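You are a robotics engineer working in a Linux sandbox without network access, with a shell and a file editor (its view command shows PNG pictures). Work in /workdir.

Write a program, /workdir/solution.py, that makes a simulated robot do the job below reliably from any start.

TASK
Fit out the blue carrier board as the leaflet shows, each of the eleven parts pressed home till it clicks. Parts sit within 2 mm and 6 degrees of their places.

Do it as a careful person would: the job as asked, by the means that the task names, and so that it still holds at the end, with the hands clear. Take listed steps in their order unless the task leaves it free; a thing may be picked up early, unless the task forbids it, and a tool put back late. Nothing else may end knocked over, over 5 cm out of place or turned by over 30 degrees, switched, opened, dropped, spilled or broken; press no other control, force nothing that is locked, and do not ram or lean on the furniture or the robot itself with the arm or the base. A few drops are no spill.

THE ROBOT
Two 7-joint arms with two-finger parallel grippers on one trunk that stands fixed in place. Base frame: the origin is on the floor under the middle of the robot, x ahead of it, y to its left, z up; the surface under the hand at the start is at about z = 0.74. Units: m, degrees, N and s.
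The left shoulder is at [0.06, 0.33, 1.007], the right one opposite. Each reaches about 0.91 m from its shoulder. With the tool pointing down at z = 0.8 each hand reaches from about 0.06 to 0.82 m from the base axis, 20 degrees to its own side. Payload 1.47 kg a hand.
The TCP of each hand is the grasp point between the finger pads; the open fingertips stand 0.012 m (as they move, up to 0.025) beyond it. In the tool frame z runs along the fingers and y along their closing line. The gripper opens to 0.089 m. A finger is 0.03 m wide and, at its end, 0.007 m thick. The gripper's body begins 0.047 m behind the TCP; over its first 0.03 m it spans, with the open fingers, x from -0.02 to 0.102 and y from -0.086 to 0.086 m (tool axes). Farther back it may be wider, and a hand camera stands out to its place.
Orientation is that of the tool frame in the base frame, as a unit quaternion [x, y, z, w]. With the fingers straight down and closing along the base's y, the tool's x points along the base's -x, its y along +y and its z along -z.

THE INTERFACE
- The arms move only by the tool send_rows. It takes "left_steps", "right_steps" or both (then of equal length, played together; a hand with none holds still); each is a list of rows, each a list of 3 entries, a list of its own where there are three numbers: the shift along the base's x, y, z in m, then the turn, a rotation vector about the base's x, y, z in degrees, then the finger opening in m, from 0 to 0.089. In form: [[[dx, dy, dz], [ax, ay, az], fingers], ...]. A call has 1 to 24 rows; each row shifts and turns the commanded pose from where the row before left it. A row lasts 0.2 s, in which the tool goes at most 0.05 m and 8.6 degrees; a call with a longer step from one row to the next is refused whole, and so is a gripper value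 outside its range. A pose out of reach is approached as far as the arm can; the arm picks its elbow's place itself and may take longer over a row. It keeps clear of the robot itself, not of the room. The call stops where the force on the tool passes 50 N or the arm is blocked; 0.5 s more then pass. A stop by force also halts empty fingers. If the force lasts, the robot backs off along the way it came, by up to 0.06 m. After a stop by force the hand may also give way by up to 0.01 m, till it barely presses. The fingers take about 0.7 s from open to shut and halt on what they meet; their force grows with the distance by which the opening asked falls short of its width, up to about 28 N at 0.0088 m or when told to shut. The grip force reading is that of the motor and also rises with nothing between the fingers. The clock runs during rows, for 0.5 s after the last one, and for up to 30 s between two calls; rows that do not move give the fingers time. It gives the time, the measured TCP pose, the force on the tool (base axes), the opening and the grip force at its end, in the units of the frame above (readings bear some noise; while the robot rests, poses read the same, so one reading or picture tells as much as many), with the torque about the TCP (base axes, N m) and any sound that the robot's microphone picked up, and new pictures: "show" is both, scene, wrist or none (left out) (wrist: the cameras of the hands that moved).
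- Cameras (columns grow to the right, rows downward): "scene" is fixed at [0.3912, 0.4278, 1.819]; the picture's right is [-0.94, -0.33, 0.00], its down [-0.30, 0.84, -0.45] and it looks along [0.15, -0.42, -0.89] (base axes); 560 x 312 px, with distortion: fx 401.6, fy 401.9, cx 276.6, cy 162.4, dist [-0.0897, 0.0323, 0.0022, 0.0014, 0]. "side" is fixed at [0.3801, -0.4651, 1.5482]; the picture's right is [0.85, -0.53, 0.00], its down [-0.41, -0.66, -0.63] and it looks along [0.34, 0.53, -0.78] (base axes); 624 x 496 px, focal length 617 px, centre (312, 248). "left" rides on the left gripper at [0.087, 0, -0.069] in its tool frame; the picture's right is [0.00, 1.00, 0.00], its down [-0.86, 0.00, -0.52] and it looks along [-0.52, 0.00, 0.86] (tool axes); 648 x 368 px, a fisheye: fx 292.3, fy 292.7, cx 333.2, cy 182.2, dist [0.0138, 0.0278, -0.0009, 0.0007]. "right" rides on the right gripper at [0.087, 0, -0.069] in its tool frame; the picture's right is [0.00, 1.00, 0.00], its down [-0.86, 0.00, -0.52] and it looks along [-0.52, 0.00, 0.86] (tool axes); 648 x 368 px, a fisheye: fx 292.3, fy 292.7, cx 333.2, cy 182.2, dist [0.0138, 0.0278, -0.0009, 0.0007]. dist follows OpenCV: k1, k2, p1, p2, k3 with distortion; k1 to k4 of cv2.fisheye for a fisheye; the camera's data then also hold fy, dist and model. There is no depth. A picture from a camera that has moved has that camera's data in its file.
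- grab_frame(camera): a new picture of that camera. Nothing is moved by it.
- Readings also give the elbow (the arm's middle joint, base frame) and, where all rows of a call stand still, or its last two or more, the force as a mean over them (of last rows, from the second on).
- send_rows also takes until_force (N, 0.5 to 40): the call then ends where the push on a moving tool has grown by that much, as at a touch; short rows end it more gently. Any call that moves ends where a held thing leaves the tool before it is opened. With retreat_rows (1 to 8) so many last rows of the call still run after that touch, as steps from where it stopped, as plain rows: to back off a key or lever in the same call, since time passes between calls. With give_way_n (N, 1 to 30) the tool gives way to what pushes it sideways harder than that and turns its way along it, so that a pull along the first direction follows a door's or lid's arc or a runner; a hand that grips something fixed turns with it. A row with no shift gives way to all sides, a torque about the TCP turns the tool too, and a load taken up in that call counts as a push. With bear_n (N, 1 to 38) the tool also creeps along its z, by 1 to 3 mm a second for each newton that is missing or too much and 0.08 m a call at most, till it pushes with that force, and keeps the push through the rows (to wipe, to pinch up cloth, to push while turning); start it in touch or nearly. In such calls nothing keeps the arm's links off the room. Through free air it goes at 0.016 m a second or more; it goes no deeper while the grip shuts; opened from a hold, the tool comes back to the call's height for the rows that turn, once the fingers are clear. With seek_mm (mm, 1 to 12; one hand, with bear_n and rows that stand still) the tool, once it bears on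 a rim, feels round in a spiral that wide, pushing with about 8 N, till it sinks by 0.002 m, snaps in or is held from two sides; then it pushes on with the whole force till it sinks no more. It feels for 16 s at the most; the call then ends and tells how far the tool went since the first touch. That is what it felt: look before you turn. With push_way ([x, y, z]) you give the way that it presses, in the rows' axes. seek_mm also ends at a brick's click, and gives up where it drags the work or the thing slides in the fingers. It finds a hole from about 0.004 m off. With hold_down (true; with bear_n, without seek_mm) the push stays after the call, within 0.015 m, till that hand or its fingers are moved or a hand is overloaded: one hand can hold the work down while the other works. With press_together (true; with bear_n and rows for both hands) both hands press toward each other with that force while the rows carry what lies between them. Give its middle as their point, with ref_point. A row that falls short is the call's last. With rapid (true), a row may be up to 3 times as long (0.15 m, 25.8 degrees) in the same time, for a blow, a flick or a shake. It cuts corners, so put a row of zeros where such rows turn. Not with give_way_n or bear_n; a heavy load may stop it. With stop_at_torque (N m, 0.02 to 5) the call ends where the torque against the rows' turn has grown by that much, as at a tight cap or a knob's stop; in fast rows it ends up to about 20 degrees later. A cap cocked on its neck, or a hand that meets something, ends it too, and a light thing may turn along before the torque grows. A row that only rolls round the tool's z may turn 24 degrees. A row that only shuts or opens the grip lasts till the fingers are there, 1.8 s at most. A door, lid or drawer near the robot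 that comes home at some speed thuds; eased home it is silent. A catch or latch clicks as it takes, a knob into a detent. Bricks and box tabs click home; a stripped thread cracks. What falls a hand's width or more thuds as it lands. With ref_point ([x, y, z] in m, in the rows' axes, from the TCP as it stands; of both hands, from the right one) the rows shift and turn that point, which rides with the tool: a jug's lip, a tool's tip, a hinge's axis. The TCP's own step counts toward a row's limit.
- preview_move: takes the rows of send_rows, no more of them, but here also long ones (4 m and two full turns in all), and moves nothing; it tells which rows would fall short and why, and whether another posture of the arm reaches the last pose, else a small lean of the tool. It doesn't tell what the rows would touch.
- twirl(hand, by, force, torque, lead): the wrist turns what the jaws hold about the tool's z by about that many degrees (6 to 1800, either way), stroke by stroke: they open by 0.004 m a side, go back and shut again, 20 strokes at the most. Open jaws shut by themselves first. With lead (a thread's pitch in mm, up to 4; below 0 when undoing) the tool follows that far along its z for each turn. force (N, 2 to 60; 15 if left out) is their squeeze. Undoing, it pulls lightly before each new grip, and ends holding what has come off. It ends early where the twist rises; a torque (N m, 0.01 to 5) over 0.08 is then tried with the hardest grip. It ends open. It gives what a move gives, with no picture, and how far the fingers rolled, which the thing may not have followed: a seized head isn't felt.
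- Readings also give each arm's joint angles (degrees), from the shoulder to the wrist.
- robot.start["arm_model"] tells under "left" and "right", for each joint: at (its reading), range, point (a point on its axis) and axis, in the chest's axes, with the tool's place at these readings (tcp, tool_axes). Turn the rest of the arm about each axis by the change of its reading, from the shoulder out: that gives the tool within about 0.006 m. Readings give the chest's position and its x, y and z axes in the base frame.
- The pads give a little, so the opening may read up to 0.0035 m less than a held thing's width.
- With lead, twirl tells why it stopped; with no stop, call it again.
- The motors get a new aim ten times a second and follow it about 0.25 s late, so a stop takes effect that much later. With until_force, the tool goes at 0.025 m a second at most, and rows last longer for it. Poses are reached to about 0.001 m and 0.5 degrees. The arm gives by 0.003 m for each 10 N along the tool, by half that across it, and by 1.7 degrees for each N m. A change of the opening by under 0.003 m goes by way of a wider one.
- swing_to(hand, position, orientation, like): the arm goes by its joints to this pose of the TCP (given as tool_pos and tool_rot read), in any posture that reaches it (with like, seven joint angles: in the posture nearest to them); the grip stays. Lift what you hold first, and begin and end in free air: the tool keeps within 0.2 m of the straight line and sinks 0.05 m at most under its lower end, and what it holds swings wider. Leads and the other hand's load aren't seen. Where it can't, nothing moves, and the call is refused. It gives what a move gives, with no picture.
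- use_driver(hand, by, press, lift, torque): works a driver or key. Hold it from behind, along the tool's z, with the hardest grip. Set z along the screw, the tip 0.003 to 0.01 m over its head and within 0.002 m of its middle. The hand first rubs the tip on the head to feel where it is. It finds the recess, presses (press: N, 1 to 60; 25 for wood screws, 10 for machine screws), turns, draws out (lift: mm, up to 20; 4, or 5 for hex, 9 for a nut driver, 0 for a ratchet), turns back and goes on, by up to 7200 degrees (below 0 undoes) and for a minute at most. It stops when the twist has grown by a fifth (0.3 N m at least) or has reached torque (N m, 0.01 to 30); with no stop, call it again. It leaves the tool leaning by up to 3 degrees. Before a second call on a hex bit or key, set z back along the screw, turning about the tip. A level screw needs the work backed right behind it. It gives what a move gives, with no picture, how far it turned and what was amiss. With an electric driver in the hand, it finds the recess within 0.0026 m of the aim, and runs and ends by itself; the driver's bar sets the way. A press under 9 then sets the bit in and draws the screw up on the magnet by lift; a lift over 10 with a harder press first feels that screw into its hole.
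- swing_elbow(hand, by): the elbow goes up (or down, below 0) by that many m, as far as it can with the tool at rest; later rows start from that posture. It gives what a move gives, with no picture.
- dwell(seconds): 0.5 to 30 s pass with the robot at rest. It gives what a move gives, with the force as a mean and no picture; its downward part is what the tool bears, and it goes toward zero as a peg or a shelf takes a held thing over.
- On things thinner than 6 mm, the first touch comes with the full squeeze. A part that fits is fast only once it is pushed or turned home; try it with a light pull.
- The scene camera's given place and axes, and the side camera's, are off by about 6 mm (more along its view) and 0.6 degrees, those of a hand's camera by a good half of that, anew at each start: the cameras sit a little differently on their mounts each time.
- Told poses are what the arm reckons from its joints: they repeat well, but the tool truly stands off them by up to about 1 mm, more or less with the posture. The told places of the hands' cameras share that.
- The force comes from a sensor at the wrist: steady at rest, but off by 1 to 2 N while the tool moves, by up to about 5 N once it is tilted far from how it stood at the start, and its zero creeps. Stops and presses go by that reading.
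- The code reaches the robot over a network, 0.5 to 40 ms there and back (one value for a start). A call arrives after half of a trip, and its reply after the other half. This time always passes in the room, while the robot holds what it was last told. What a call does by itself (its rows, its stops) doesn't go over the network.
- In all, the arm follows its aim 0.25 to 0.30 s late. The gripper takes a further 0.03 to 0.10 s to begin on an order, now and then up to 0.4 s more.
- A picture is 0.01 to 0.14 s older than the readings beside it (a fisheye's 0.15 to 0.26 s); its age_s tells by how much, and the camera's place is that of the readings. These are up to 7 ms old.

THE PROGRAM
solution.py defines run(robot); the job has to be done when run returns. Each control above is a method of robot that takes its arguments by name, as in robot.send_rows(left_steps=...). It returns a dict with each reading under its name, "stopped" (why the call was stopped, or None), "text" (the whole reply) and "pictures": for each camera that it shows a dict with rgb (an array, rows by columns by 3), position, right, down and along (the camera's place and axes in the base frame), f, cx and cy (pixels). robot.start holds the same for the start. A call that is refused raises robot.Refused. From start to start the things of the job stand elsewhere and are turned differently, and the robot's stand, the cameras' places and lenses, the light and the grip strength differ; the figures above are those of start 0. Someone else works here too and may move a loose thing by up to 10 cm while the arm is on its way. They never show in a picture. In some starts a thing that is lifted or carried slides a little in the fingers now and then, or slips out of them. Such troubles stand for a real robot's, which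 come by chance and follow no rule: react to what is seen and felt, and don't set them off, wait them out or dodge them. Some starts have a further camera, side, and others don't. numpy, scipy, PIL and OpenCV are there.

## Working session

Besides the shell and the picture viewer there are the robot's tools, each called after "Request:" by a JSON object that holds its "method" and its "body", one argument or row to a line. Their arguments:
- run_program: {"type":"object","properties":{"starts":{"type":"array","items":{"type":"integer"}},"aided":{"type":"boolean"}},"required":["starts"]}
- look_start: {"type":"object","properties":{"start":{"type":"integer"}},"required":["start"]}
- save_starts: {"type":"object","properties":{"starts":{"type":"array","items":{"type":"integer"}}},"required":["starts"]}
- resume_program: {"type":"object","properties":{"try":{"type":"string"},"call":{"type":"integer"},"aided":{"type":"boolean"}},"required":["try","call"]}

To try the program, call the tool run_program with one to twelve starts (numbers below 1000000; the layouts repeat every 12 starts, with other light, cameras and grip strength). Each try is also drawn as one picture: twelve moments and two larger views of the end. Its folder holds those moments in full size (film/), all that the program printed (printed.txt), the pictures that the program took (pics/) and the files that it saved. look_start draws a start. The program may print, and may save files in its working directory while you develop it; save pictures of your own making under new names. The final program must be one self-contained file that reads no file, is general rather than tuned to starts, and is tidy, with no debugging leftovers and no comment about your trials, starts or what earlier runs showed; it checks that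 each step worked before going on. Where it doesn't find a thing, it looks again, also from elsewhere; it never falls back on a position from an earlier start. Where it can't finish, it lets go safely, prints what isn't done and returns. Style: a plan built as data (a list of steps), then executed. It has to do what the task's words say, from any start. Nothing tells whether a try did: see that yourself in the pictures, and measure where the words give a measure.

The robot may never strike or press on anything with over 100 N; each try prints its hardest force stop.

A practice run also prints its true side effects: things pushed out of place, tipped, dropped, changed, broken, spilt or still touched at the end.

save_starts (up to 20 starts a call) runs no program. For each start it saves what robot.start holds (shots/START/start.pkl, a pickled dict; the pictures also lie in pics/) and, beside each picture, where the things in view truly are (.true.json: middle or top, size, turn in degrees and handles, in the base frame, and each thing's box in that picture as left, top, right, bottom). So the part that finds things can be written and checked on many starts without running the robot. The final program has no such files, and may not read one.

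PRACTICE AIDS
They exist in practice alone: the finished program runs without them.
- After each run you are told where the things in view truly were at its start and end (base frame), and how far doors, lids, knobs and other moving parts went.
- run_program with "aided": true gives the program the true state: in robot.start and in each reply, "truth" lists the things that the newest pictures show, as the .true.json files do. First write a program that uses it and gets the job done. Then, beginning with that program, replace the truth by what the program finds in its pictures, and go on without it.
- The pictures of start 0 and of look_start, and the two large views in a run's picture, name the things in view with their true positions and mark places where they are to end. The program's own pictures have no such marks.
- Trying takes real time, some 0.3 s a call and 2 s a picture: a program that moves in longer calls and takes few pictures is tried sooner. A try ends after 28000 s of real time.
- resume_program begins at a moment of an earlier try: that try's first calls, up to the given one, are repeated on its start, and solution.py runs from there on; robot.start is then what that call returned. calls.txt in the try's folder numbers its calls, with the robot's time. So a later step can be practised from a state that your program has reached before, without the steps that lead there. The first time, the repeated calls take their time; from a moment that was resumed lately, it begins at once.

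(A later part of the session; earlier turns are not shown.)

```bash
cd /workdir && cat src/60_job.py
```

```text
# ---------------------------------------------------------------- the job

PLAN = [
    ("survey",),
    ("bring_out", "cooler"), ("bring_out", "relay"), ("bring_out", "power module"), ("bring_out", "blue fuse"), ("bring_out", "red fuse"),
    ("fit", "red module"), ("fit", "yellow module"), ("fit", "green module"), ("fit", "orange module"),
    ("fit", "cooler"),
    ("fit", "radio"), ("fit", "clock"),
    ("fit", "relay"), ("fit", "power module"),
    ("fit", "blue fuse"), ("fit", "red fuse"),
    ("check",),
]

# Camera places from the board's middle (ahead, toward the arm's own side), with the hand's yaw and lean.
TOUR = [(-0.22, 0.13, 0, 0), (0.04, 0.14, 0, 5), (-0.02, 0.03, 90, 0), (0.14, 0.06, 180, 20), (-0.07, 0.19, 270, 0)]
CAMERA_HEIGHT = TABLE_HEIGHT + 0.205
MEETING = np.array([0.40, 0.0, TABLE_HEIGHT + 0.16])
AIMS_OFF = np.array([(0, 0, 0), (0, 0, 0), (0, 1, 0), (0, -1, 0), (1.5, 0, 0), (-1.5, 0, 0)]) * MM


def fit_in_hand(views, shape, T, tool, scene):
    """The best match for a held part, which may have slid or turned between the pads."""
    closing = np.abs(tool[:3, 1])
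    deviations, pads = spread(2 - 1.8 * closing, 0.4 + 4 * closing), tool @ pose(EZ * 0.015)
    slides = [pads @ pose((x * MM, 0, z * MM)) @ turned(EY, angle) @ inverse(pads)
              for x, z, angle in itertools.product((0, -4, 4), (0, 5, -4), (0, -12, 12))]
    plain, *slid = (fit(views, shape, slide @ T, scene, deviations, (8, 5, 3, 2, 1.5), close=True) for slide in slides)
    rival = max(slid, key=lambda match: match.edges)
    return rival if rival.edges > plain.edges + 0.06 else plain


class Job:
    def __init__(self, robot):
        self.arms = [Arm(robot, side) for side in ("left", "right")]
        self.bench = Bench()

    def other(self, arm):
        return self.arms[arm is self.arms[0]]

    @staticmethod
    def park(arm):
        if arm.sign * arm.tool[1, 3] < 0.33 or arm.tool[2, 3] < TABLE_HEIGHT + 0.2:
            arm.travel(arm.aside(arm.joints))

    def look(self, arm):
        view, other = arm.look(), self.other(arm)
        view.others = [(other.hand(), other.tool)]
        return view

    # ------------------------------------------------------------ finding things

    def tour(self, arm, centre, stops):
        """Views from those of the stops that the arm reaches."""
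        self.park(self.other(arm))
        arm.asked, views = WIDE_OPEN, []
        for ahead, aside, yaw, lean in stops:
            T = aimed((0, 0, 0), arm.sign * yaw, lean)
            T = shifted(T, np.r_[centre[:2] + [ahead, arm.sign * aside], CAMERA_HEIGHT] - (T @ CAMERA)[:3, 3])
            if arm.strain(T) < np.inf:
                arm.travel(T)
                views.append(self.look(arm))
        return views

    def survey(self):
        """Finds the board, calibrates both cameras on it, and takes stock of the rest."""
        bench, groups = self.bench, []
        for arm in self.arms:
            views = []
            for centre in ((0.6, 0), (0.7, 0), (0.6, -0.2)):
                views += self.tour(arm, np.array(centre), [(-0.24, 0.1, 0, 0), (-0.1, 0.02, 0, 0)][:1 + (bench.board is None)])
                fit_mount(views)
                if bench.board is not None or bench.find_board(views):
                    break
            else:
                raise Trouble("the board is not to be seen")
            groups.append(views + self.tour(arm, bench.board[:3, 3], TOUR))
        bench.register(groups)
        views = groups[0] + groups[1]
        chart = Chart(views, [(BOARD, bench.board)], bench.board[:3, 3], 0.56, 2.5 * MM)
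        bench.find_holders(views, chart)
        bench.find_tall_things(views, chart)
        self.take_stock(views, bench.parts.values(), bench.board[:3, 3] - EX * 0.03, 0.33)

    def take_stock(self, views, parts, centre, half):
        chart = Chart(views, self.bench.scene(), centre, half, 1.25 * MM)
        for part in parts:
            match = self.bench.find(part, views, chart)
            part.pose = self.bench.settled(part, match.pose) if match.merit > 0.17 else None
            part.home = part.pose is not None and self.bench.seated(part, part.pose)
            print(f"{part.name}: {match.merit:.2f}", None if part.pose is None else part.pose[:3, 3].round(4))

    def search(self, part):
        """Looks for a part round the place where it was last, then all over the bench, and then from other places."""
        bench = self.bench
        if part.last is not None:
            arm = self.arms[int(part.last[1] < bench.board[1, 3])]
            ring = [(-0.1 * np.cos(yaw * DEG), -0.1 * np.sin(yaw * DEG), yaw, 15 * (part.last[0] > 0.65)) for yaw in (0, 90, 180, 270)]
            self.take_stock(self.tour(arm, part.last, ring), [part], part.last, 0.15)
        for shift in (0.0, -0.06):
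            if part.pose is not None:
                return
            centre = bench.board[:3, 3] + EX * shift
            views = [view for arm in self.arms for view in self.tour(arm, centre, TOUR)]
            bench.find_holders(views, Chart(views, [(BOARD, bench.board)], centre, 0.56, 2.5 * MM))
            self.take_stock(views, [part], centre - EX * 0.03, 0.4)
        if part.pose is None:
            raise Trouble(f"the {part.name} is not to be seen")

    # ------------------------------------------------------------ taking and moving parts

    def route(self, part, scene, arms):
        """The grip by which a part goes to its seat, directly or by way of the other hand; or None."""
        site = Site(part, part.pose, scene, self.bench.table)
        return site.fitting_grip(arms, self.bench.seat(part), scene) or site.giving_grip(arms)

    def any_grip(self, part, scene, arms):
        return Site(part, part.pose, scene, self.bench.table).any_grip(arms)

    def approach(self, part, choose):
        """Brings a hand over a part for the grip that choose(arms) gives, and checks that grip against a look from there."""
        bench, grip = self.bench, choose(self.arms)
        for _ in range(3):
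            if not grip:
                raise Trouble(f"there is no room to grip the {part.name}")
            arm = grip.arm
            self.park(self.other(arm))
            arm.asked = grip.opening
            arm.travel(part.pose @ shifted(grip.tool, grip.way * HOVER))
            views = [self.look(arm)]
            match = bench.refine(part, views, part.pose)
            match = bench.polish(part, views, match) if match.merit else match
            print(f"  seen from above: {match.edges:.2f} {match.colour:.2f}", match.merit and (difference(part.pose, match.pose) / spread(1, 1)).round(1))
            if match.merit < 0.15:
                raise Trouble(f"the {part.name} is not where it was")
            part.pose = bench.settled(part, match.pose)
            grip = choose([arm]) or choose(self.arms)
            if grip and grip.arm is arm and gap(arm.tool, part.pose @ grip.tool)[1] < 20:
                return grip
        raise Trouble(f"the {part.name} looks different each time")

    @staticmethod
    def close_on(part, grip):
        """Feels its way down to a grip and shuts the fingers; gives the way back up."""
        arm, goal, way = grip.arm, part.pose @ grip.tool, part.pose[:3, :3] @ grip.way
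        above = shifted(goal, way * 0.04)
        arm.asked = grip.opening
        arm.move(above)
        if grip.opening - grip.width < 6 * MM:
            depth = tip_length(grip.opening) - carry(inverse(grip.tool), part.body.corners)[:, 2].min()
            if not arm.feel(shifted(goal, way * min(depth + 4 * MM, 0.035)), 0):
                arm.creep(goal, way, 2.5 * MM)
        else:
            arm.feel(goal)
        print(f"  {arm.side} grip {grip.purpose} {grip.cost:.1f} play {(grip.opening - grip.width) / 2 / MM:.0f}", (difference(goal, arm.tool) / spread(1, 1)).round(1))
        if gap(arm.tool, goal)[0] > 2.5 * MM:
            arm.move(above, step=0.012)
            raise Trouble(f"the fingers did not get down to the {part.name}")
        arm.rest()
        held = aligned(inverse(arm.tool) @ part.pose, part.body.middle, EY)
        arm.fingers(0.0)
        print(f"  width {grip.width / MM:.1f} {arm.opening / MM:.1f}", arm.force.round(1))
        if not 0.7 * grip.width - 1 * MM < arm.opening < grip.width + 2.5 * MM:
            arm.fingers(grip.opening)
            arm.move(above, step=0.012)
            raise Trouble(f"the fingers did not close on the {part.name}")
        arm.part, arm.grip, arm.held = part, grip, shifted(held, -EY * carry(held, part.body.middle)[1])
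        grip.width, part.pose = arm.opening, None
        return way

    def lift(self, part, choose):
        grip = self.approach(part, choose)
        way = self.close_on(part, grip)
        grip.arm.move(shifted(grip.arm.tool, way * 0.012), shifted(grip.arm.tool, way * 0.05), step=0.012)

    def take(self, part):
        scene = self.bench.scene(part)
        self.lift(part, lambda arms: self.route(part, scene, arms) or self.any_grip(part, scene, arms))

    @staticmethod
    def release(arm, way):
        part, arm.part = arm.part, None
        part.last = carry(arm.tool @ arm.held, part.body.middle)
        arm.fingers(arm.grip.opening)
        arm.move(shifted(arm.tool, way * HOVER))

    def free_places(self):
        """Places in front of the board with nothing near them, the roomiest first."""
        bench = self.bench
        places = np.array([np.r_[bench.board[0, 3] - ahead, y, bench.table] for ahead in (0.17, 0.19, 0.21) for y in np.arange(-0.2, 0.21, 0.02)])
        room = np.min([shape.clearance(carry(inverse(T), places)) for shape, T in bench.scene()], 0)
        return places[np.argsort(np.abs(places[:, 1]) * 0.1 - room.clip(0, 0.06))]

    def lower(self, arm, goal, margin):
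        """Brings the held part down till it touches the table, and lets it go."""
        self.park(self.other(arm))
        arm.travel(shifted(goal, EZ * (0.012 + margin)))
        arm.feel(shifted(goal, -EZ * margin), 0.006 + 2 * margin)
        self.release(arm, -arm.tool[:3, 2])

    def put_down(self, arm):
        """Lays the held part on a free place, turned so that it is easy to take from there."""
        part, bench = arm.part, self.bench
        flat = pose(axes=aligned(arm.tool @ arm.held, part.body.middle, EZ)[:3, :3])
        for place in self.free_places()[:6]:
            poses = [turned(EZ, yaw) @ flat for yaw in range(0, 360, 30)]
            poses = [resting(part.shape, shifted(T, place - carry(T, part.body.middle)), bench.table) for T in poses]
            costs = [arm.strain(T @ inverse(arm.held)) for T in poses]
            for k in np.argsort(costs)[:6]:
                site = Site(part, poses[k], bench.scene(), bench.table)
                if costs[k] < np.inf and (site.fitting_grip(self.arms, bench.seat(part), bench.scene()) or site.giving_grip(self.arms)):
                    self.lower(arm, poses[k] @ inverse(arm.held), 3 * MM)
                    part.pose = poses[k]
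                    return
        self.let_go(arm)

    def let_go(self, arm):
        """Sets the held part down on a free place, however it may sit in the fingers."""
        goal = min((aimed(self.free_places()[0], yaw) for yaw in range(0, 360, 30)), key=arm.strain)
        self.lower(arm, shifted(goal, EZ * (self.bench.table - arm.lowest([goal]))), 0.015)

    # ------------------------------------------------------------ from hand to hand

    @staticmethod
    def sideways(arm, back=0.0):
        """The hand level at the meeting place, pointing at the other side, with its camera below."""
        return pose(MEETING + EY * arm.sign * (0.025 + back), np.column_stack([-EZ, arm.sign * EX, -arm.sign * EY]))

    def hand_over(self, giver):
        """Turns a part that was lying upright, and passes it to the other hand, which takes it from above."""
        part, taker, bench = giver.part, self.other(giver), self.bench
        self.park(taker)
        giver.travel(self.sideways(giver))
        views, scene = [self.look(giver)], bench.scene(part) + [(giver.hand(2), giver.tool)]
        tool = views[0].tool
        T = tool @ giver.held
        for _ in range(2):
            grip = Site(part, T, scene, bench.table).fitting_grip([taker], bench.seat(part), scene)
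            if not grip:
                raise Trouble(f"the {part.name} sits too deep in the fingers to be handed over")
            if len(views) == 1:
                taker.asked = grip.opening
                taker.travel(T @ shifted(grip.tool, grip.way * 0.04))
                views.append(self.look(taker))
                match = fit_in_hand(views, part.shape, T, tool, [])
                print(f"  in the giving hand: {match.edges:.2f} {match.colour:.2f}", (difference(T, match.pose) / spread(1, 1)).round(1))
                T = match.pose if match.edges > 0.2 else T
        part.pose = T
        self.close_on(part, grip)
        giver.part = None
        giver.fingers(giver.opening + 0.03)
        self.measure(taker)

    def measure(self, arm):
        """Measures how a part sits in the hand at the meeting place; the other hand's camera sees it face on."""
        helper, part = self.other(arm), arm.part
        helper.move(self.sideways(helper, 0.05))
        view, T = self.look(helper), arm.tool @ arm.held
        match = fit_in_hand([view], part.shape, T, arm.tool, [])
        print(f"  face on: {match.edges:.2f} {match.colour:.2f}", (difference(T, match.pose) / spread(1, 1)).round(1))
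        if match.edges > 0.25:
            arm.held = inverse(arm.tool) @ match.pose
        helper.move(self.sideways(helper, 0.14))
        self.park(helper)

    def inspect(self, arm):
        helper = self.other(arm)
        upright = pose(MEETING + EZ * 0.005, np.diag(np.r_[np.ones(2) * np.sign((arm.tool @ arm.held)[0, 0]), 1]))
        arm.travel(upright @ inverse(arm.held))
        helper.asked = 0.05
        helper.travel(self.sideways(helper, 0.16))
        self.measure(arm)

    # ------------------------------------------------------------ pressing home

    def aim(self, arm):
        """Holds the part just over its seat and looks; gives the seat, and whether the part seems to have slid."""
        part, bench = arm.part, self.bench
        seat = min(part.alike(bench.seat(part)), key=lambda T: arm.strain(T @ inverse(arm.held)))
        self.park(self.other(arm))
        arm.travel(shifted(seat, EZ * 0.018) @ inverse(arm.held))
        view = self.look(arm)
        in_hand = view.tool @ arm.held
        board = fit([view], BOARD, bench.board, bench.scene()[1:] + [(part.shape, in_hand)], spread((1, 1, 0.4), (0.1, 0.1, 0.2)), (4, 3, 2, 1.5))
        match = fit_in_hand([view], part.shape, in_hand, view.tool, bench.scene())
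        print(f"  aim: board {board.edges:.2f}", (difference(bench.board, board.pose) / spread(1, 1)).round(1),
              f"part {match.edges:.2f} {match.colour:.2f}", (difference(in_hand, match.pose) / spread(1, 1)).round(1))
        if board.edges > 0.25:
            seat = board.pose @ inverse(bench.board) @ seat
        return seat, np.any(np.abs(difference(in_hand, match.pose)) > spread((1.6, 1.6, 3), 3))

    def press(self, arm, seat):
        """Lowers the held part onto its seat and presses, a few newtons at a time; tells whether it clicked."""
        goal, pins = seat @ inverse(arm.held), max(2 * MM, -arm.part.shape.bounds[0, 2])
        arm.move(shifted(goal, EZ * (pins + 0.004)), step=0.004)
        arm.heard = []
        unloaded = arm.creep(goal, EZ, 1.5 * MM)
        touched = difference(arm.tool, goal)[2]
        for _ in range(16):
            load, left = arm.force - unloaded, difference(arm.tool, goal)
            print("    ", load.round(1), (-left / spread(1, 1)).round(1), arm.heard, round(arm.opening / MM, 1))
            clicked = any("snap" in sound or "click" in sound for sound in arm.heard)
            on_rim = load[2] > 18 and left[2] - touched < 1.5 * MM
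            if clicked or on_rim or load[2] > 34 or left[2] > 0.005:
                break
            self.push(arm, seat, np.r_[0.5 * load[:2], -4.0])
        self.push(arm, seat, (load - EZ).clip([-9, -9, 0], None))
        return clicked

    @staticmethod
    def push(arm, seat, force):
        """Shifts the arm's aim by as much as it gives under a force at the seat, so that the tool stays where it is."""
        step = arm.linkage.give(arm.joints) @ np.r_[force, np.cross(seat[:3, 3] - arm.tool[:3, 3], force)]
        step[:3] += force * np.array([0.15, 0.15, 0.3]) * MM
        arm.send([step / 2, step / 2, np.zeros(6)])

    def press_home(self, arm):
        part = arm.part
        for attempt, off in enumerate(AIMS_OFF):
            seat, slid = self.aim(arm)
            if slid or attempt == 1:
                self.inspect(arm)
                seat, _ = self.aim(arm)
            if self.press(arm, shifted(seat, off)):
                self.release(arm, EZ)
                if not self.bench.confirm(part, [self.look(arm)], seat):
                    raise Trouble(f"the {part.name} clicked but is not in its seat")
                return
            arm.move(shifted(arm.tool, EZ * 0.015), step=0.005)
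        raise Trouble(f"the {part.name} does not go home")

    # ------------------------------------------------------------ the steps of the plan

    def recover(self, part, afresh):
        """Draws both hands back after trouble, and forgets where the part is unless one of them still has it."""
        for arm in self.arms:
            held, arm.part = arm.part, None
            arm.rest(1.0)
            if held and arm.opening > 1 * MM:
                if afresh or arm.opening < arm.grip.width - 2.5 * MM:
                    arm.grip.purpose = "let_go"
                arm.part, arm.grip.width = held, arm.opening
            elif held:
                part.last = arm.tool[:3, 3]
            if arm.lowest([arm.tool]) < CLEAR_HEIGHT:
                arm.follow(between(arm.tool, shifted(arm.tool, -arm.tool[:3, 2] * 0.04), 0.01))
        if part.pose is not None:
            part.last, part.pose = part.pose[:3, 3], None

    def work_on(self, part, done, take):
        """Does the next thing that a part needs till done() holds; after trouble it tries again or begins afresh."""
        troubles, recovered = 0, 0
        for _ in range(40):
            holder = next((arm for arm in self.arms if arm.part is part), None)
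            try:
                if recovered < troubles:
                    self.recover(part, troubles % 2 == 0)
                    recovered = troubles
                elif holder:
                    getattr(self, holder.grip.purpose)(holder)
                elif done():
                    return
                elif part.pose is None:
                    self.search(part)
                else:
                    take(part)
            except Trouble as trouble:
                print(trouble)
                troubles += 1
                if troubles > 7:
                    break
        raise Trouble(f"the {part.name} could not be fitted")

    def bring_out(self, name):
        """Moves a part to the front now if the parts fitted before it would be in the way later."""
        part, bench = self.bench.parts[name], self.bench
        if part.pose is None:
            return
        earlier = list(itertools.takewhile(lambda p: p is not part, bench.parts.values()))
        gone = [p.shape for p in earlier]
        later = [thing for thing in bench.scene(part) if thing[0] not in gone] + [(p.shape, bench.seat(p)) for p in earlier]
        if self.route(part, later, self.arms):
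            return
        now, then = (self.any_grip(part, scene, self.arms) for scene in (bench.scene(part), later))
        if now and (not then or now.cost < then.cost - 0.2):
            self.work_on(part, lambda: part.pose is not None and part.pose[0, 3] < bench.board[0, 3],
                         lambda _: self.lift(part, lambda arms: self.any_grip(part, bench.scene(part), arms)))

    def fit(self, name):
        part = self.bench.parts[name]
        self.work_on(part, lambda: part.home, self.take)

    def check(self):
        """Looks the board over once more, and fits again whatever is not in its seat."""
        bench = self.bench
        arm = min(self.arms, key=lambda a: abs(a.tool[1, 3]))
        views = self.tour(arm, bench.board[:3, 3], [(-0.2, 0.0, 0, 0), (-0.05, 0.1, 270, 0), (0.0, -0.08, 90, 0)])
        for part in bench.parts.values():
            if not bench.confirm(part, views, part.pose):
                self.fit(part.name)

    def withdraw(self):
        """Puts down whatever is still held and takes both hands clear."""
        for arm in self.arms:
            with contextlib.suppress(Trouble):
                if arm.part:
                    self.recover(arm.part, True)
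                if arm.part:
                    self.let_go(arm)
            with contextlib.suppress(Trouble):
                self.park(arm)


def run(robot):
    job = Job(robot)
    try:
        for step, *what in PLAN:
            print(step, *what)
            getattr(job, step)(*what)
    except Trouble as trouble:
        print(f"Not finished: {trouble}. Still to fit:", ", ".join(p.name for p in job.bench.parts.values() if not p.home))
    job.withdraw()
```

```bash
cd /workdir && cat dev.py; cat t_find.py t_grip.py t_all.sh; ls runs ref
```

```text
import glob, pickle, sys, time, json
def load(upto='99'):
    return ''.join(open(f).read() for f in sorted(glob.glob('/workdir/src/*.py')) if f.split('/')[-1] < upto)
exec(compile(load(), 'src', 'exec'))
np.set_printoptions(precision=4, suppress=True, linewidth=170)
def save(n, im): cv2.imwrite(n, np.ascontiguousarray(im[..., ::-1]) if im.ndim == 3 else im)
def grid(ims, n):
    ims = list(ims)
    while len(ims) % n: ims.append(ims[0] * 0)
    return np.vstack([np.hstack(ims[i:i + n]) for i in range(0, len(ims), n)])
def overlay(v, items, centre=None, half=None, size=400, scene=None, gamma=0.75, dots=True):
    """items: (shape,T); crop about a world point with half-size in m"""
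    if centre is None: o = np.zeros(2); k = size / 648; sh = (size, int(368 * k))
    else:
        c = v.project(np.array(centre)); h = half / np.linalg.norm(v.eye - centre) * 292; o = c - h; k = size / (2 * h); sh = (size, size)
    im = cv2.warpAffine(v.image, np.array([[k, 0, -k * o[0]], [0, k, -k * o[1]]]), sh, flags=cv2.INTER_CUBIC)
    im = (255 * (im.clip(0, 255) / 255) ** gamma).astype(np.uint8)
    for s, T in items if dots else []:
        ol = Outline(v, s, T, [x for x in (v.scene if scene is None else scene) if x[0] is not s])
        for p in (v.project(carry(T, ol.points)) - o) * k:
            cv2.circle(im, (int(p[0] * 16), int(p[1] * 16)), 16, (0, 255, 255), -1, cv2.LINE_AA, 4)
    return im
def refit_faces(obs, boxes, step, keyf=None, fixed=(), reach=2.0, prior=0.5):
    """obs: list of (view, T, scene); every distinct (axis, value, group) is one unknown; returns shifts in mm"""
    S = Shape(boxes, step); keys = {}; rows = []; rhs = []; W = []
    for v, T, scene in obs:
        ol = Outline(v, S, T, scene)
        if len(ol.points) < 4: continue
        loc = inverse(v.camera) @ T; ol.measure(loc, reach); e = ol.misfit(loc)
        J = [(ol.misfit(loc @ pose(a * 1e-5)) - e) * 100 for a in np.eye(3)]
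        P = ol.points[:, None]
        on = (np.isclose(P, S.low, atol=1e-7) | np.isclose(P, S.high, atol=1e-7)) & (ol.ways[:, None] < .5)
        within = ((P > S.low - 1e-7) & (P < S.high + 1e-7)).all(2)
        bi = ((on.sum(2) == 2) & within).argmax(1)
        for n in range(len(e)):
            r = {}
            for a in range(3):
                if ol.ways[n, a] < .5:
                    k = ('xyz'[a], round(ol.points[n, a] * 1000, 2), keyf(bi[n]) if keyf and a < 2 else '')
                    if k[:2] not in fixed: r[keys.setdefault(k, len(keys))] = J[a][n]
            rows.append(r); rhs.append(e[n]); W.append(ol.weights[n])
    A = np.zeros((len(rows), len(keys)), np.float32)
    for i, r in enumerate(rows):
        for k, x in r.items(): A[i, k] = x
    e = np.array(rhs); W = np.array(W); x = np.zeros(len(keys))
    for _ in range(8):
        w = W / (1 + ((e + A @ x) / 0.5) ** 2)
        x = -np.linalg.solve(A.T @ (A * w[:, None]) + np.eye(len(x)) / prior ** 2, A.T @ (w * e))
    return {k: (round(k[1] + x[i], 2), int((A[:, i] != 0) @ w)) for k, i in keys.items()}, np.median(np.abs(e + A @ x))
def show_faces(res, mn=8):
    G = {}
    for k, v in sorted(res[0].items(), key=lambda kv: (str(kv[0][2]), kv[0][0], kv[0][1])):
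        if v[1] >= mn: G.setdefault((k[2], k[0]), []).append(f'{k[1]:g}>{v[0]:g}')
    for k, v in G.items(): print(k, ' '.join(v))
    print('median residual', res[1])
def calls(run):
    f = open((glob.glob(f'/workdir/runs/{run}/calls.pkl') or glob.glob(f'/workdir/runs/{run}*/calls.pkl'))[0], 'rb'); out = []
    try:
        while True: out.append(pickle.load(f))
    except (EOFError, pickle.UnpicklingError): return out
def truth(s):
    T = {}
    for f in glob.glob(f'/workdir/shots/{s}/pics/*.true.json'):
        for t in json.load(open(f))['things']: T[t['name']] = t
    return T
def fit_pose(views, S, T, dev=spread(3,6), reaches=(8,5,3,2,1.5), rounds=2, scene=None):
    for r in range(rounds):
        ols=[Outline(v,S,T,v.scene+(scene or [])) for v in views]; C=[inverse(v.camera) for v in views]
        p=adjust(ols,lambda p:[c@nudged(T,p) for c in C],np.zeros(6),dev,reaches if r==0 else reaches[-2:])
        T=nudged(T,p)
    s=sum(o.support(c@T) for o,c in zip(ols,C))
    return T,s[0]/s[1]
def best_pose(views,S,t,lying,scene=None):
    out=[]
    for k in range(4):
        for f in ((1,-1) if lying else (0,)):
            R=spin(EZ,(t['yaw']+90*k)*DEG)@spin(EX,f*90*DEG)
            T=pose(np.array(t['centre'])-R@S.middle,R)
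            out.append(fit_pose(views,S,T,scene=scene)+(k,f))
    return sorted(out,key=lambda o:-o[1])
def views_of(run):
    C=calls(run); M={'left':Lens(),'right':Lens()}; vs=[]; last=C[0][2]
    for i,c in enumerate(C):
        if c[0]=='grab_frame':
            side=c[1]['camera']; v=View(c[2]['pictures'][side],last[side+'_grip_width'],M[side]); v.side=side; v.call=i
            v.reading=pose(last[side+'_tool_pos'],Rotation.from_quat(last[side+'_tool_rot']).as_matrix()); vs.append(v)
        elif isinstance(c[2],dict) and 'left_tool_pos' in c[2]: last=c[2]
    return vs
def survey(s): return views_of(f'00[67]_start{s}')
def true_of(T,name):
    k={'cooler':'copper chip cooler','radio':'purple radio stick','clock':'clock card','relay':'grey relay'}.get(name,name.replace(' module',' node module') if name!='power module' else name)
    return T.get(k)
def all_truth(s):
    T=truth(s)
    for c in calls(f'00[67]_start{s}'):
        for t in c[2].get('truth',[]): T[t['name']]=t
    return T
def bench_of(s):
    L,offs,B,table,H=pickle.load(open('/workdir/cal_all.pkl','rb'))[s]; vs=survey(s); b=Bench(); b.board,b.table,b.holders=B,table,dict(zip(HOLDERS,H))
    for v,o in zip(vs,offs): v.offset=o; v.lens.mount,v.lens.frame=L[v.side=='right']
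    return b,vs
def full_bench(s):
    L,offs,B,table,H=pickle.load(open('/workdir/cal_all.pkl','rb'))[s]; b=Bench(); b.board,b.table,b.holders=B,table,dict(zip(HOLDERS,H))
    P,tall=pickle.load(open(f'/workdir/ref/found{s}.pkl','rb')); b.tall=[(LEAFLET if l else CASE,T) for l,T in tall]
    for k,T in P.items(): b.parts[k].pose=T
    return b
def topview(items,centre=(0.62,0),k=800,size=(420,520),label=''):
    im=np.full((size[0],size[1],3),200,np.uint8); cols=list(COLOURS.values()); polys=[]
    for s,T in items:
        for c,p in zip(carry(T,s.corners).reshape(-1,8,3),s.paint): polys.append((c[:,2].max(),c,cols[p]))
    for _,c,col in sorted(polys,key=lambda e:e[0]):
        q=np.column_stack([size[1]/2-(c[:,1]-centre[1])*k,size[0]/2-(c[:,0]-centre[0])*k])
        cv2.fillConvexPoly(im,cv2.convexHull((q*16).astype(np.int32)),col,cv2.LINE_AA,4)
    cv2.putText(im,label,(5,20),0,0.6,(0,0,0),2); return im
PARTS=make_parts()
class Run:
    def __init__(s,run):
        s.dir=glob.glob(f'/workdir/runs/{run}*')[0]; s.all=calls(run); s.C=[c for c in s.all if isinstance(c[2],dict)]; s.F=[]
        try:
            f=open(s.dir+'/fits.pkl','rb')
            while True: s.F.append(pickle.load(f))
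        except (EOFError,FileNotFoundError,pickle.UnpicklingError): pass
    def shape(s,n,parts=None):
        if isinstance(n,str): return {'BOARD':BOARD,'LEAFLET':LEAFLET,'CASE':CASE}.get(n) or (parts or PARTS)[n].shape
        return list(HOLDERS)[n[1]] if n[0]=='HOLDER' else Shape([(a/MM,b/MM,list(COLOURS)[n[3][k]] if len(n)>3 else 'finger') for k,(a,b) in enumerate(zip(n[1],n[2]))],0)
    def scene(s,L,parts=None): return [(s.shape(n,parts),T) for n,T in L]
    def view(s,d):
        v=View(s.C[d['n']][2]['pictures'][d['side']],d['opening'],Lens(d['mount'],d['frame'])); v.offset=d['offset']; v.others=s.scene(d['others']); v.n=d['n']; v.side=d['side']; return v
    def views(s,f): return [s.view(d) for d in f['views']]
    def bench(s,f):
        b=Bench(); b.board,b.table=f['board'],f['table']
        for n,T in f['bench'][1:]:
            if n in('LEAFLET','CASE'): b.tall.append((s.shape(n),T))
            elif isinstance(n,str): b.parts[n].pose=T
            else: b.holders[s.shape(n)]=T
        return b
    def true(s,n,part,back=0):
        for c in s.C[n::-1][:back+1]:
            t=true_of({t['name']:t for t in c[2].get('truth',[])},part)
            if t: return t
exec(open('/workdir/dev.py').read())
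for s in map(int,sys.argv[1:]):
    b,vs=bench_of(s); T=all_truth(s); t=time.time()
    ch=Chart(vs,b.scene()[:1],b.board[:3,3],0.56,2.5*MM); b.find_holders(vs,ch); b.find_tall_things(vs,ch)
    line=f'{s}: {round(time.time()-t)}s {[np.round((p[:2,3]-b.board[:2,3])*1e3).tolist() for _,p in b.tall]}'
    ch=Chart(vs,b.scene(),(0.57,b.board[1,3]),np.array([0.32,0.34]),1.25*MM)
    for p in b.parts.values():
        m=b.find(p,vs,ch); p.pose=m.pose; c=np.array(true_of(T,p.name)['centre'])
        err=np.linalg.norm(carry(m.pose,p.shape.middle)-c)*1e3 if m.merit else 999
        line+=f' | {p.name[:3]}{p.name[-1]} {"!!" if err>2.7 or p.slotted and m.pose[0,0]<0 and p.name!="radio" else ""}{err:.1f} {m.merit:.2f}'
    print(line,round(time.time()-t,1))
    pickle.dump(({k:p.pose for k,p in b.parts.items()},[(sh is LEAFLET,p) for sh,p in b.tall]),open(f'ref/found{s}.pkl','wb'))
exec(open('/workdir/dev.py').read())
class R: pass
def describe(g,T):
    if g is None: return None
    W=T@g.tool; return f'{g.arm.side[0]} cost {g.cost:.1f} close {"xyz"[np.abs(g.tool[:3,1]).argmax()]} skew {np.degrees(np.arccos(np.abs(g.tool[:3,1]).max())):.0f} tilt {np.degrees(np.arccos(min(1,-W[2,2]))):.0f} camyaw {np.degrees(np.arctan2(-W[1,0],-W[0,0])):.0f} w {g.width*1e3:.0f}/{g.opening*1e3:.0f} tcp {np.round(g.tool[:3,3]*1e3,1)}'
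for s in map(int,sys.argv[1:]):
    b=full_bench(s); r=R(); r.start=calls(f'00[67]_start{s}')[0][2]; arms=[Arm(r,x) for x in ('left','right')]
    for p in b.parts.values(): p.pose=b.settled(p,p.pose)
    first={p:b.scene(p) for p in b.parts.values()}
    for p in b.parts.values():
        t=time.time(); S=Site(p,p.pose,b.scene(p),b.table)
        g=S.fitting_grip(arms,b.seat(p),b.scene(p)) or S.giving_grip(arms); kind='   '
        if g is None: g=Site(p,p.pose,first[p],b.table).any_grip(arms); kind='ANY'
        if kind=='ANY' or g.cost>2.5: print(s,f'{p.name:14}',kind,describe(g,p.pose),round(time.time()-t,1),flush=True)
        p.pose=b.seat(p)
(python3 $1 0 1 2 3 4 5 > /tmp/o1 2>&1 &  python3 $1 6 7 8 9 10 11 > /tmp/o2 2>&1; wait; cat /tmp/o1 /tmp/o2)
ref:
found0.pkl
found1.pkl
found10.pkl
found11.pkl
found2.pkl
found3.pkl
found4.pkl
found5.pkl
found6.pkl
found7.pkl
found8.pkl
found9.pkl
hand.pkl
poses0.pkl
poses1.pkl
poses10.pkl
poses11.pkl
poses2.pkl
poses3.pkl
poses4.pkl
poses5.pkl
poses6.pkl
poses7.pkl
poses8.pkl
poses9.pkl

runs:
002_start0
004_start8
005_start8
006_start1
006_start2
007_start0
007_start10
007_start11
007_start3
007_start4
007_start5
007_start6
007_start7
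007_start8
007_start9
008_start8
009_start8
010_start8
011_start8
012_start8
013_start8
014_start8
015_start8
016_start0
016_start5
```

View /workdir/start0/pics/000_side.png

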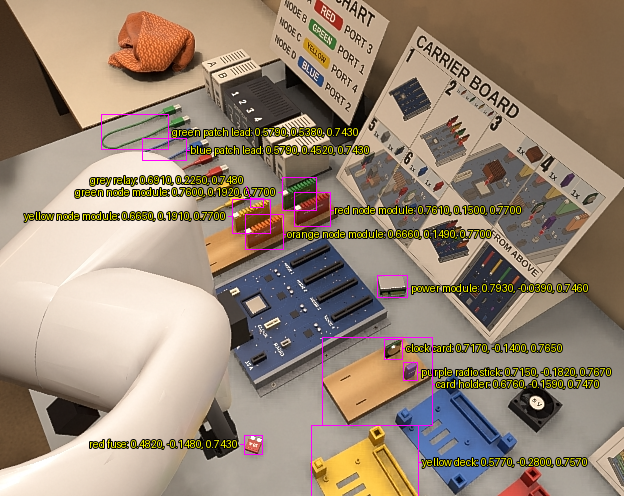

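```bash
cd /workdir && cat t_inhand.py mk_hand.py t_swing.py; ls runs/016_start0 runs/016_start5; grep -v '^     \[' runs/016_start5/printed.txt | cut -c1-200 | head -150
```

```text
exec(open('/workdir/dev.py').read())
D=pickle.load(open('ref/hand.pkl','rb')); runs={}; rng=np.random.default_rng(1); res=[]
for (run,n),(nm,ds,tool,T) in D.items():
    if run=='014' and n in (84,109,134,271,294,317,340,573,583,593): continue
    if run not in runs: runs={run:Run(run)}
    vs=[runs[run].view(d) for d in ds]; S=PARTS[nm].shape; closing=np.abs(tool[:3,1])
    for slide in (0,4.5,8):
        pads=tool@pose(EZ*0.015); e=np.array([rng.normal()*1.2,0,rng.normal()*1.2])*MM
        P=shifted(pads@pose(e)@turned(EY,rng.normal()*3)@inverse(pads)@T,EZ*slide*MM-tool[:3,2]*(len(ds)==2)*slide*MM*rng.random()*0.5)
        deviations=spread(2-1.8*closing,0.4+4*closing); out=[]
        for x,z,a in itertools.product((0,-4,4),(0,-4,-8,4),(0,-10,10)):
            across=np.cross(tool[:3,1],EZ)
            m=fit(vs,S,shifted(pads@turned(EY,a)@inverse(pads)@P,(across*x+EZ*z)*MM),[],deviations,(8,5,3,2,1.5),close=True)
            d=difference(T@pose(S.middle),m.pose@pose(S.middle))/spread(1,1); p=difference(P@pose(S.middle),m.pose@pose(S.middle))/spread(1,1)
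            out.append((x,z,a,m.edges,m.colour,*d,*p))
        res.append((run,n,nm,len(ds),slide,np.array(out)))
pickle.dump(res,open('/tmp/inhand.pkl','wb'))
"""builds ref/hand.pkl: in-hand cases (run, part, kind, views, tool, true pose) from aided runs"""
exec(open('/workdir/dev.py').read())
import os
out=pickle.load(open('ref/hand.pkl','rb')) if os.path.exists('ref/hand.pkl') else {}
for run in sys.argv[1:]:
    R=Run(run); st=list(pickle.load(open(R.dir+'/states.pkl','rb')).values())[-1][1]; A=dict(zip(('left','right'),st['arms'])); last=None; prev=None
    def tool_of(r,side): return A[side][1]@shifted(pose(r[side+'_tool_pos'],Rotation.from_quat(r[side+'_tool_rot']).as_matrix()),np.mean(A[side][2][-12:],0))
    for n,c in enumerate(R.C):
        r=c[2]
        if 'left_tool_pos' in r: last=r
        if c[0]!='grab_frame': continue
        cam=c[1]['camera']; oth='left' if cam=='right' else 'right'; T={t['name']:t for t in r.get('truth',[])}
        h=Shape(finger_boxes(last[oth+'_grip_width'])+PALM,0)
        d=dict(n=n,side=cam,opening=last[cam+'_grip_width'],mount=A[cam][0],frame=A[cam][1],offset=np.zeros(6),others=[(('BOXES',h.low,h.high),tool_of(last,oth))])
        if last[oth+'_grasp_force']>10:
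            tool=tool_of(last,oth)
            for nm,p in PARTS.items():
                t=true_of(T,nm)
                if t and np.linalg.norm(tool[:3,3]-t['centre'])<0.06 and t['centre'][2]>0.85:
                    ds=[prev,d] if abs(tool[2,2])<0.3 else [d]; vs=[R.view(x) for x in ds]; closing=np.abs(tool[:3,1])
                    ms=[fit(vs,p.shape,pose(np.array(t['centre'])-Rm@p.shape.middle,Rm)@pose(p.shape.middle)@turned(EY,a)@pose(-p.shape.middle),[],spread(0.8,0.5+3*closing),(4,3,2,1.5),close=True) for Rm in (np.eye(3),spin(EZ,np.pi)) for a in (0,-4,4)]
                    m=best_of(ms); out[run,n]=(nm,ds,tool,m.pose)
                    print(run,n,nm,len(ds),f'{m.edges:.2f} {m.colour:.2f}',((carry(m.pose,p.shape.middle)-t['centre'])*1000).round(1),t['tilt'],round(np.degrees(np.arccos(m.pose[2,2])),1))
        prev=d
pickle.dump(out,open('ref/hand.pkl','wb'))
exec(open('/workdir/dev.py').read())
rows=[]
for run in sys.argv[1:]:
    C=calls(run); L={s:Linkage(C[0][2],s) for s in('left','right')} if 'arm_model' in C[0][2] else None
    last=C[0][2]
    for i,c in enumerate(C):
        if c[0]=='swing_to':
            s=c[1]['hand']; a=np.radians(last[s+'_joint angles']); b=np.radians(c[1]['like'])
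            P=np.array([L[s].tool(j)[:3,3] for j in np.linspace(a,b,40)]); u=unit(P[-1]-P[0]); d=P-P[0]; t=(d@u).clip(0,np.linalg.norm(P[-1]-P[0]))
            rows.append((isinstance(c[2],str),round(min(P[0,2],P[-1,2])-P[:,2].min(),3),round(np.linalg.norm(d-t[:,None]*u,axis=1).max(),3),run,i,s,np.degrees(a).round().tolist(),np.degrees(b).round().tolist(), None if isinstance(c[2],str) else round(c[2]['t']-last['t'],1)))
        if isinstance(c[2],dict) and 'left_tool_pos' in c[2]: last=c[2]
print(len(rows))
for r in sorted(rows,key=lambda r:-r[1])[:24]: print(*r)
print([r[:5] for r in rows if r[0]])
runs/016_start0:
calls.pkl
calls.txt
film
film.png
fits.pkl
pics
printed.txt
solution.py
states.pkl

runs/016_start5:
calls.pkl
calls.txt
film
film.png
fits.pkl
pics
printed.txt
solution.py
states.pkl
survey
  [call 0 t 0 real 0]
red module: 0.48 [0.7165 0.0536 0.7531]
yellow module: 0.42 [0.6217 0.0955 0.7531]
green module: 0.40 [0.7166 0.0955 0.7531]
orange module: 0.47 [0.6216 0.0535 0.7531]
cooler: 0.54 [ 0.4325 -0.0566  0.7391]
radio: 0.31 [ 0.6709 -0.2744  0.7531]
clock: 0.27 [ 0.6681 -0.2323  0.7531]
relay: 0.40 [ 0.3522 -0.0225  0.7469]
power module: 0.30 [0.5849 0.0117 0.745 ]
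blue fuse: 0.53 [ 0.7417 -0.0794  0.7421]
red fuse: 0.35 [ 0.3916 -0.2545  0.7421]
bring_out cooler
  [call 50 t 56 real 117]
bring_out relay
  [call 50 t 56 real 117]
bring_out power module
  [call 50 t 56 real 117]
bring_out blue fuse
  [call 50 t 56 real 118]
  seen from above: 0.60 0.81 [-0.4 -0.4 -0.1  0.3  1.2 -0.4]
  right grip put_down 1.5 play 7 [ 0.2 -0.7 -0.1  0.1 -0.1 -0. ]
  width 19.2 19.2 [-0.3  0.   0.2]
bring_out red fuse
  [call 65 t 112 real 162]
fit red module
  [call 65 t 112 real 162]
  seen from above: 0.67 0.66 [-0.2  0.4  0.   0.3 -0.1  0.1]
  left grip press_home 0.6 play 7 [-0.3  0.2  0.1  0.1  0.2 -0.2]
  width 8.0 8.5 [0.4 0.1 0. ]
  aim: board 0.61 [ 0.1  0.2  0.3 -0.  -0.  -0. ] part 0.47 0.29 [ 1.5 -0.  -1.3 -0.   0.4 -0. ]
  red module seated: 0.74 0.79 [ 0.   0.1 -0.1  0.2  0.   0.1]
fit yellow module
  [call 92 t 146 real 204]
  seen from above: 0.65 0.69 [ 0.8  0.2 -0.  -0.  -0.5 -0.6]
  right grip press_home 0.5 play 7 [0.2 0.3 0.3 0.  0.  0.3]
  width 8.0 8.5 [-0.2  0.2 -0.2]
  aim: board 0.54 [ 0.1 -0.1  0.4 -0.  -0.1 -0. ] part 0.54 0.30 [-0.   0.   0.2  0.1  1.7  0.1]
  yellow module seated: 0.78 0.66 [-0.  -0.1  0.3 -0.1 -0.1 -0.2]
fit green module
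  [call 118 t 180 real 249]
  seen from above: 0.72 0.52 [ 0.1  0.3 -0.  -0.  -0.3 -0.2]
  left grip press_home 1.0 play 7 [-0.4 -0.2 -0.1  0.2  0.1 -0.2]
  width 8.0 8.5 [ 0.  -0.3  0.2]
  aim: board 0.50 [ 0.4  0.3  0.3 -0.  -0.  -0. ] part 0.38 0.38 [ 0.3 -0.  -0.2  0.2 -0.4  0.3]
  green module seated: 0.57 0.52 [-0.1 -0.   1.3  0.2 -1.   0. ]
fit orange module
  [call 148 t 218 real 293]
  seen from above: 0.71 0.66 [ 0.1  0.5 -0.   0.1  0.1  0. ]
  right grip press_home 0.4 play 7 [-0.1 -0.3 -0.1  0.   0.   0. ]
  width 8.0 8.5 [-0.4  0.4 -0.1]
  aim: board 0.49 [ 0.1  0.2  0.1  0.  -0.  -0. ] part 0.54 0.37 [-0.2  0.   0.4  0.   1.2  0. ]
  orange module seated: 0.77 0.70 [-0.1 -0.   1.4 -0.  -0.  -0.1]
fit cooler
  [call 178 t 256 real 339]
  seen from above: 0.06 0.04 [ 0.5 -0.3 -0.1  0.2 -0.3  0.3]
the cooler is not where it was
cooler: 0.40 [ 0.3626 -0.1279  0.7391]
  seen from above: 0.78 0.82 [ 0.5 -0.2 -0.1  0.1  0.6  0.5]
  seen from above: 0.78 0.91 [-0.6 -0.4 -0.1 -0.3  0.  -0.2]
  seen from above: 0.77 0.72 [ 0.   0.3  0.  -0.2  0.5  0.2]
  left grip press_home 0.5 play 7 [-0.1  0.5  0.2  0.1  0.1  0.2]
  width 30.0 30.0 [0.3 0.3 0.2]
  aim: board 0.65 [-0.   0.3  0.7 -0.  -0.   0. ] part 0.61 0.25 [ 0.2  0.1 -0.2 -0.   0.3  0.1]
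  cooler seated: 0.63 0.53 [ 0.  -0.  -0.  -0.   0.2  0. ]
fit radio
  [call 234 t 335 real 428]
  seen from above: 0.79 0.47 [-0.8 -0.  -0.  -0.5  0.7  1.1]
  right grip press_home 0.4 play 7 [ 0.1  0.1  0.4 -0.2 -0.1 -0.3]
  width 7.7 8.0 [ 0.1 -0.1 -0.3]
  aim: board 0.70 [-0.4 -0.  -0.   0.1 -0.  -0. ] part 0.38 0.18 [-2.2  0.1 -4.   0.3 13.9  0.1]
  face on: 0.57 0.25 [ 0.8  0.   2.3  0.  -0.2  0. ]
  aim: board 0.70 [-0.3 -0.1  0.1  0.1 -0.  -0. ] part 0.40 0.16 [-0.8  0.  -5.1  0.1 12.7  0. ]
  radio seated: 0.70 0.67 [-0.1 -0.2  1.6 -0.1  0.4 -0. ]
fit clock
  [call 275 t 386 real 498]
  seen from above: 0.59 0.31 [ 0.1 -0.   0.  -0.8  0.1 -0.1]
  right grip press_home 0.4 play 7 [ 0.9 -0.5 -0.6  0.1 -0.2  0.2]
  width 6.8 7.3 [-0.2  0.  -0.2]
the clock slipped in the fingers
clock: 0.32 [ 0.5396 -0.1092  0.7717]
  seen from above: 0.59 0.33 [ 2.2 -0.4  0.5  0.5 -0.   0.1]
  left grip press_home 0.4 play 7 [ 0.3  0.4 -0.5 -0.1 -0.1 -0.1]
  width 6.8 7.3 [0.4 0.1 0.1]
  aim: board 0.54 [ 0.  -0.1  0.6  0.   0.   0. ] part 0.57 0.22 [-0.9 -0.3 -0.8  0.2 -1.8 -0. ]
  clock seated: 0.56 0.34 [ 0.   0.   0.3 -0.5 -0.2 -0. ]
fit relay
  [call 327 t 456 real 592]
  seen from above: 0.55 0.85 [ 0.   0.1 -0.  -0.3 -1.4 -1.6]
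  left grip hand_over 0.9 play 7 [ 0.1 -0.1 -0.1 -0.1 -0.1  0.1]
  width 22.6 23.2 [0.6 0.  0.7]
  in the giving hand: 0.59 0.35 [ 0.   1.2 -3.2 -3.  -0.1  0.1]
  right grip press_home 0.5 play 7 [ 0.2  0.1  0.1  0.2  0.  -0.1]
  width 15.6 15.5 [ 0.1 -0.6 -0.2]
  face on: 0.64 0.39 [-0.4  0.   1.4 -0.1 -0.1  0. ]
  aim: board 0.64 [-0.5 -0.   0.3 -0.  -0.  -0. ] part 0.64 0.24 [ 2.3  0.1  1.2 -0.   0.3  0.2]
  face on: 0.63 0.38 [ 0.7 -0.  -0.6 -0.1 -0.  -0.1]
  aim: board 0.64 [-0.1  0.1  0.2 -0.  -0.   0. ] part 0.56 0.25 [ 0.2  0.2 -0.   0.1  0.3  0.2]
  relay seated: 0.67 0.62 [-0.   0.   0.3  0.2  0.4 -0.2]
fit power module
  [call 389 t 534 real 711]
  seen from above: 0.61 0.74 [-0.5 -0.  -0.   0.8 -0.4 -0.4]
  left grip put_down 0.8 play 7 [ 0.5  0.7  0.  -0.3 -0.1 -0. ]
  width 42.0 42.5 [ 0.4  0.  -0.3]
  seen from above: 0.56 0.38 [ 1.8  0.8  0.3  0.5  0.2 -0.1]
  left grip hand_over 0.5 play 7 [ 0.5  0.2 -0.1 -0.  -0.2  0.2]
  width 42.0 42.0 [0.6 0.  0.6]
  in the giving hand: 0.43 0.40 [ 0.2 -3.8 -7.8 -4.9  0.1 -0.4]
  right grip press_home 0.4 play 7 [ 0.3  0.3 -0.   0.  -0.2  0.1]
  width 11.5 12.7 [-0.3  0.1 -0.2]
  face on: 0.52 0.36 [-0.5 -0.  -2.3  0.  -0.3  0.1]
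  aim: board 0.60 [-0.3  0.1  0.3 -0.1 -0.   0. ] part 0.40 0.13 [ 0.5 -0.2 -0.9  0.1 -0.2 -0.3]
  power module seated: 0.40 0.44 [ 0.  -0.  -0.8  0.2 -0.   0.2]
fit blue fuse
  [call 455 t 632 real 852]
  seen from above: 0.66 0.71 [ 0.9 -0.3 -0.1 -0.  -0.2  0.3]
  right grip hand_over 2.0 play 7 [ 0.1 -0.7 -0.  -0.1 -0.1 -0. ]
  width 18.3 18.5 [ 0.1  0.  -0.5]
  in the giving hand: 0.51 0.40 [ 0.1  4.3  3.2 -1.8  0.1 -0.1]
  left grip press_home 1.3 play 7 [-0.5  0.6 -0.3  0.   0.1  0.2]
  width 6.0 6.0 [-0.1 -4.9  0.5]
  face on: 0.64 0.68 [ 0.5 -0.2 -7.4  0.   0.1  0.5]
  aim: board 0.60 [-0.3 -0.   0.2  0.1 -0.  -0. ] part 0.66 0.08 [-9.9  0.4 -2.6  0.1 13.7  0.2]
  face on: 0.64 0.73 [-0.8 -0.   2.6 -0.  -0.7 -0. ]
  aim: board 0.60 [-0.4  0.   0.4  0.1 -0.  -0. ] part 0.56 0.04 [-0.5  0.3  0.9  0.  -0.1  0.1]
the blue fuse slipped in the fingers
blue fuse: 0.39 [ 0.4949 -0.1489  0.7733]
  seen from above: 0.41 0.89 [  -0.6   -0.7    0.   -23.4  -13.  -176.7]
  right grip press_home 0.6 play 7 [ 1.1 -0.2  0.3 -0.1  0.1 -0.1]
  width 6.0 6.5 [ 0.   0.8 -0.4]
  aim: board 0.67 [-0.2  0.  -0.   0.1 -0.  -0. ] part 0.35 0.04 [ 0.6  0.3 -0.1  0.1 -0.9  0.2]
  blue fuse seated: 0.53 0.79 [-0.   0.2  0.8  0.2 -0.1  0.2]
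fit red fuse
  [call 554 t 763 real 1041]
  seen from above: 0.73 0.72 [-0.2 -0.5 -0.1  0.1  0.4 -1.2]
  left grip hand_over 2.0 play 7 [-0.5  0.   0.2 -0.1 -0.1  0.1]
  width 18.3 18.5 [0.2 0.2 0.2]
REFUSED swing_to it found no way there; nothing moved
REFUSED swing_to it found no way there; nothing moved
the left arm finds no way to [0.4  0.02 0.9 ]
REFUSED swing_to it found no way there; nothing moved
REFUSED swing_to it found no way there; nothing moved
the left arm finds no way to [0.4  0.02 0.9 ]
red fuse: 0.42 [0.3886 0.0051 0.7421]
  seen from above: 0.67 0.58 [-0.6  0.3  0.1 -3.3 -4.6 -1.3]
  left grip hand_over 2.0 play 7 [-0.3  0.4 -0.2 -0.1  0.1 -0. ]
  width 18.3 18.5 [0.2 0.2 1.2]
  in the giving hand: 0.54 0.15 [-0.1 -3.3  2.1  1.6 -0.1 -0.1]
  right grip press_home 0.8 play 7 [-1.7 -0.5  0.8 -0.   0.1  0. ]
```

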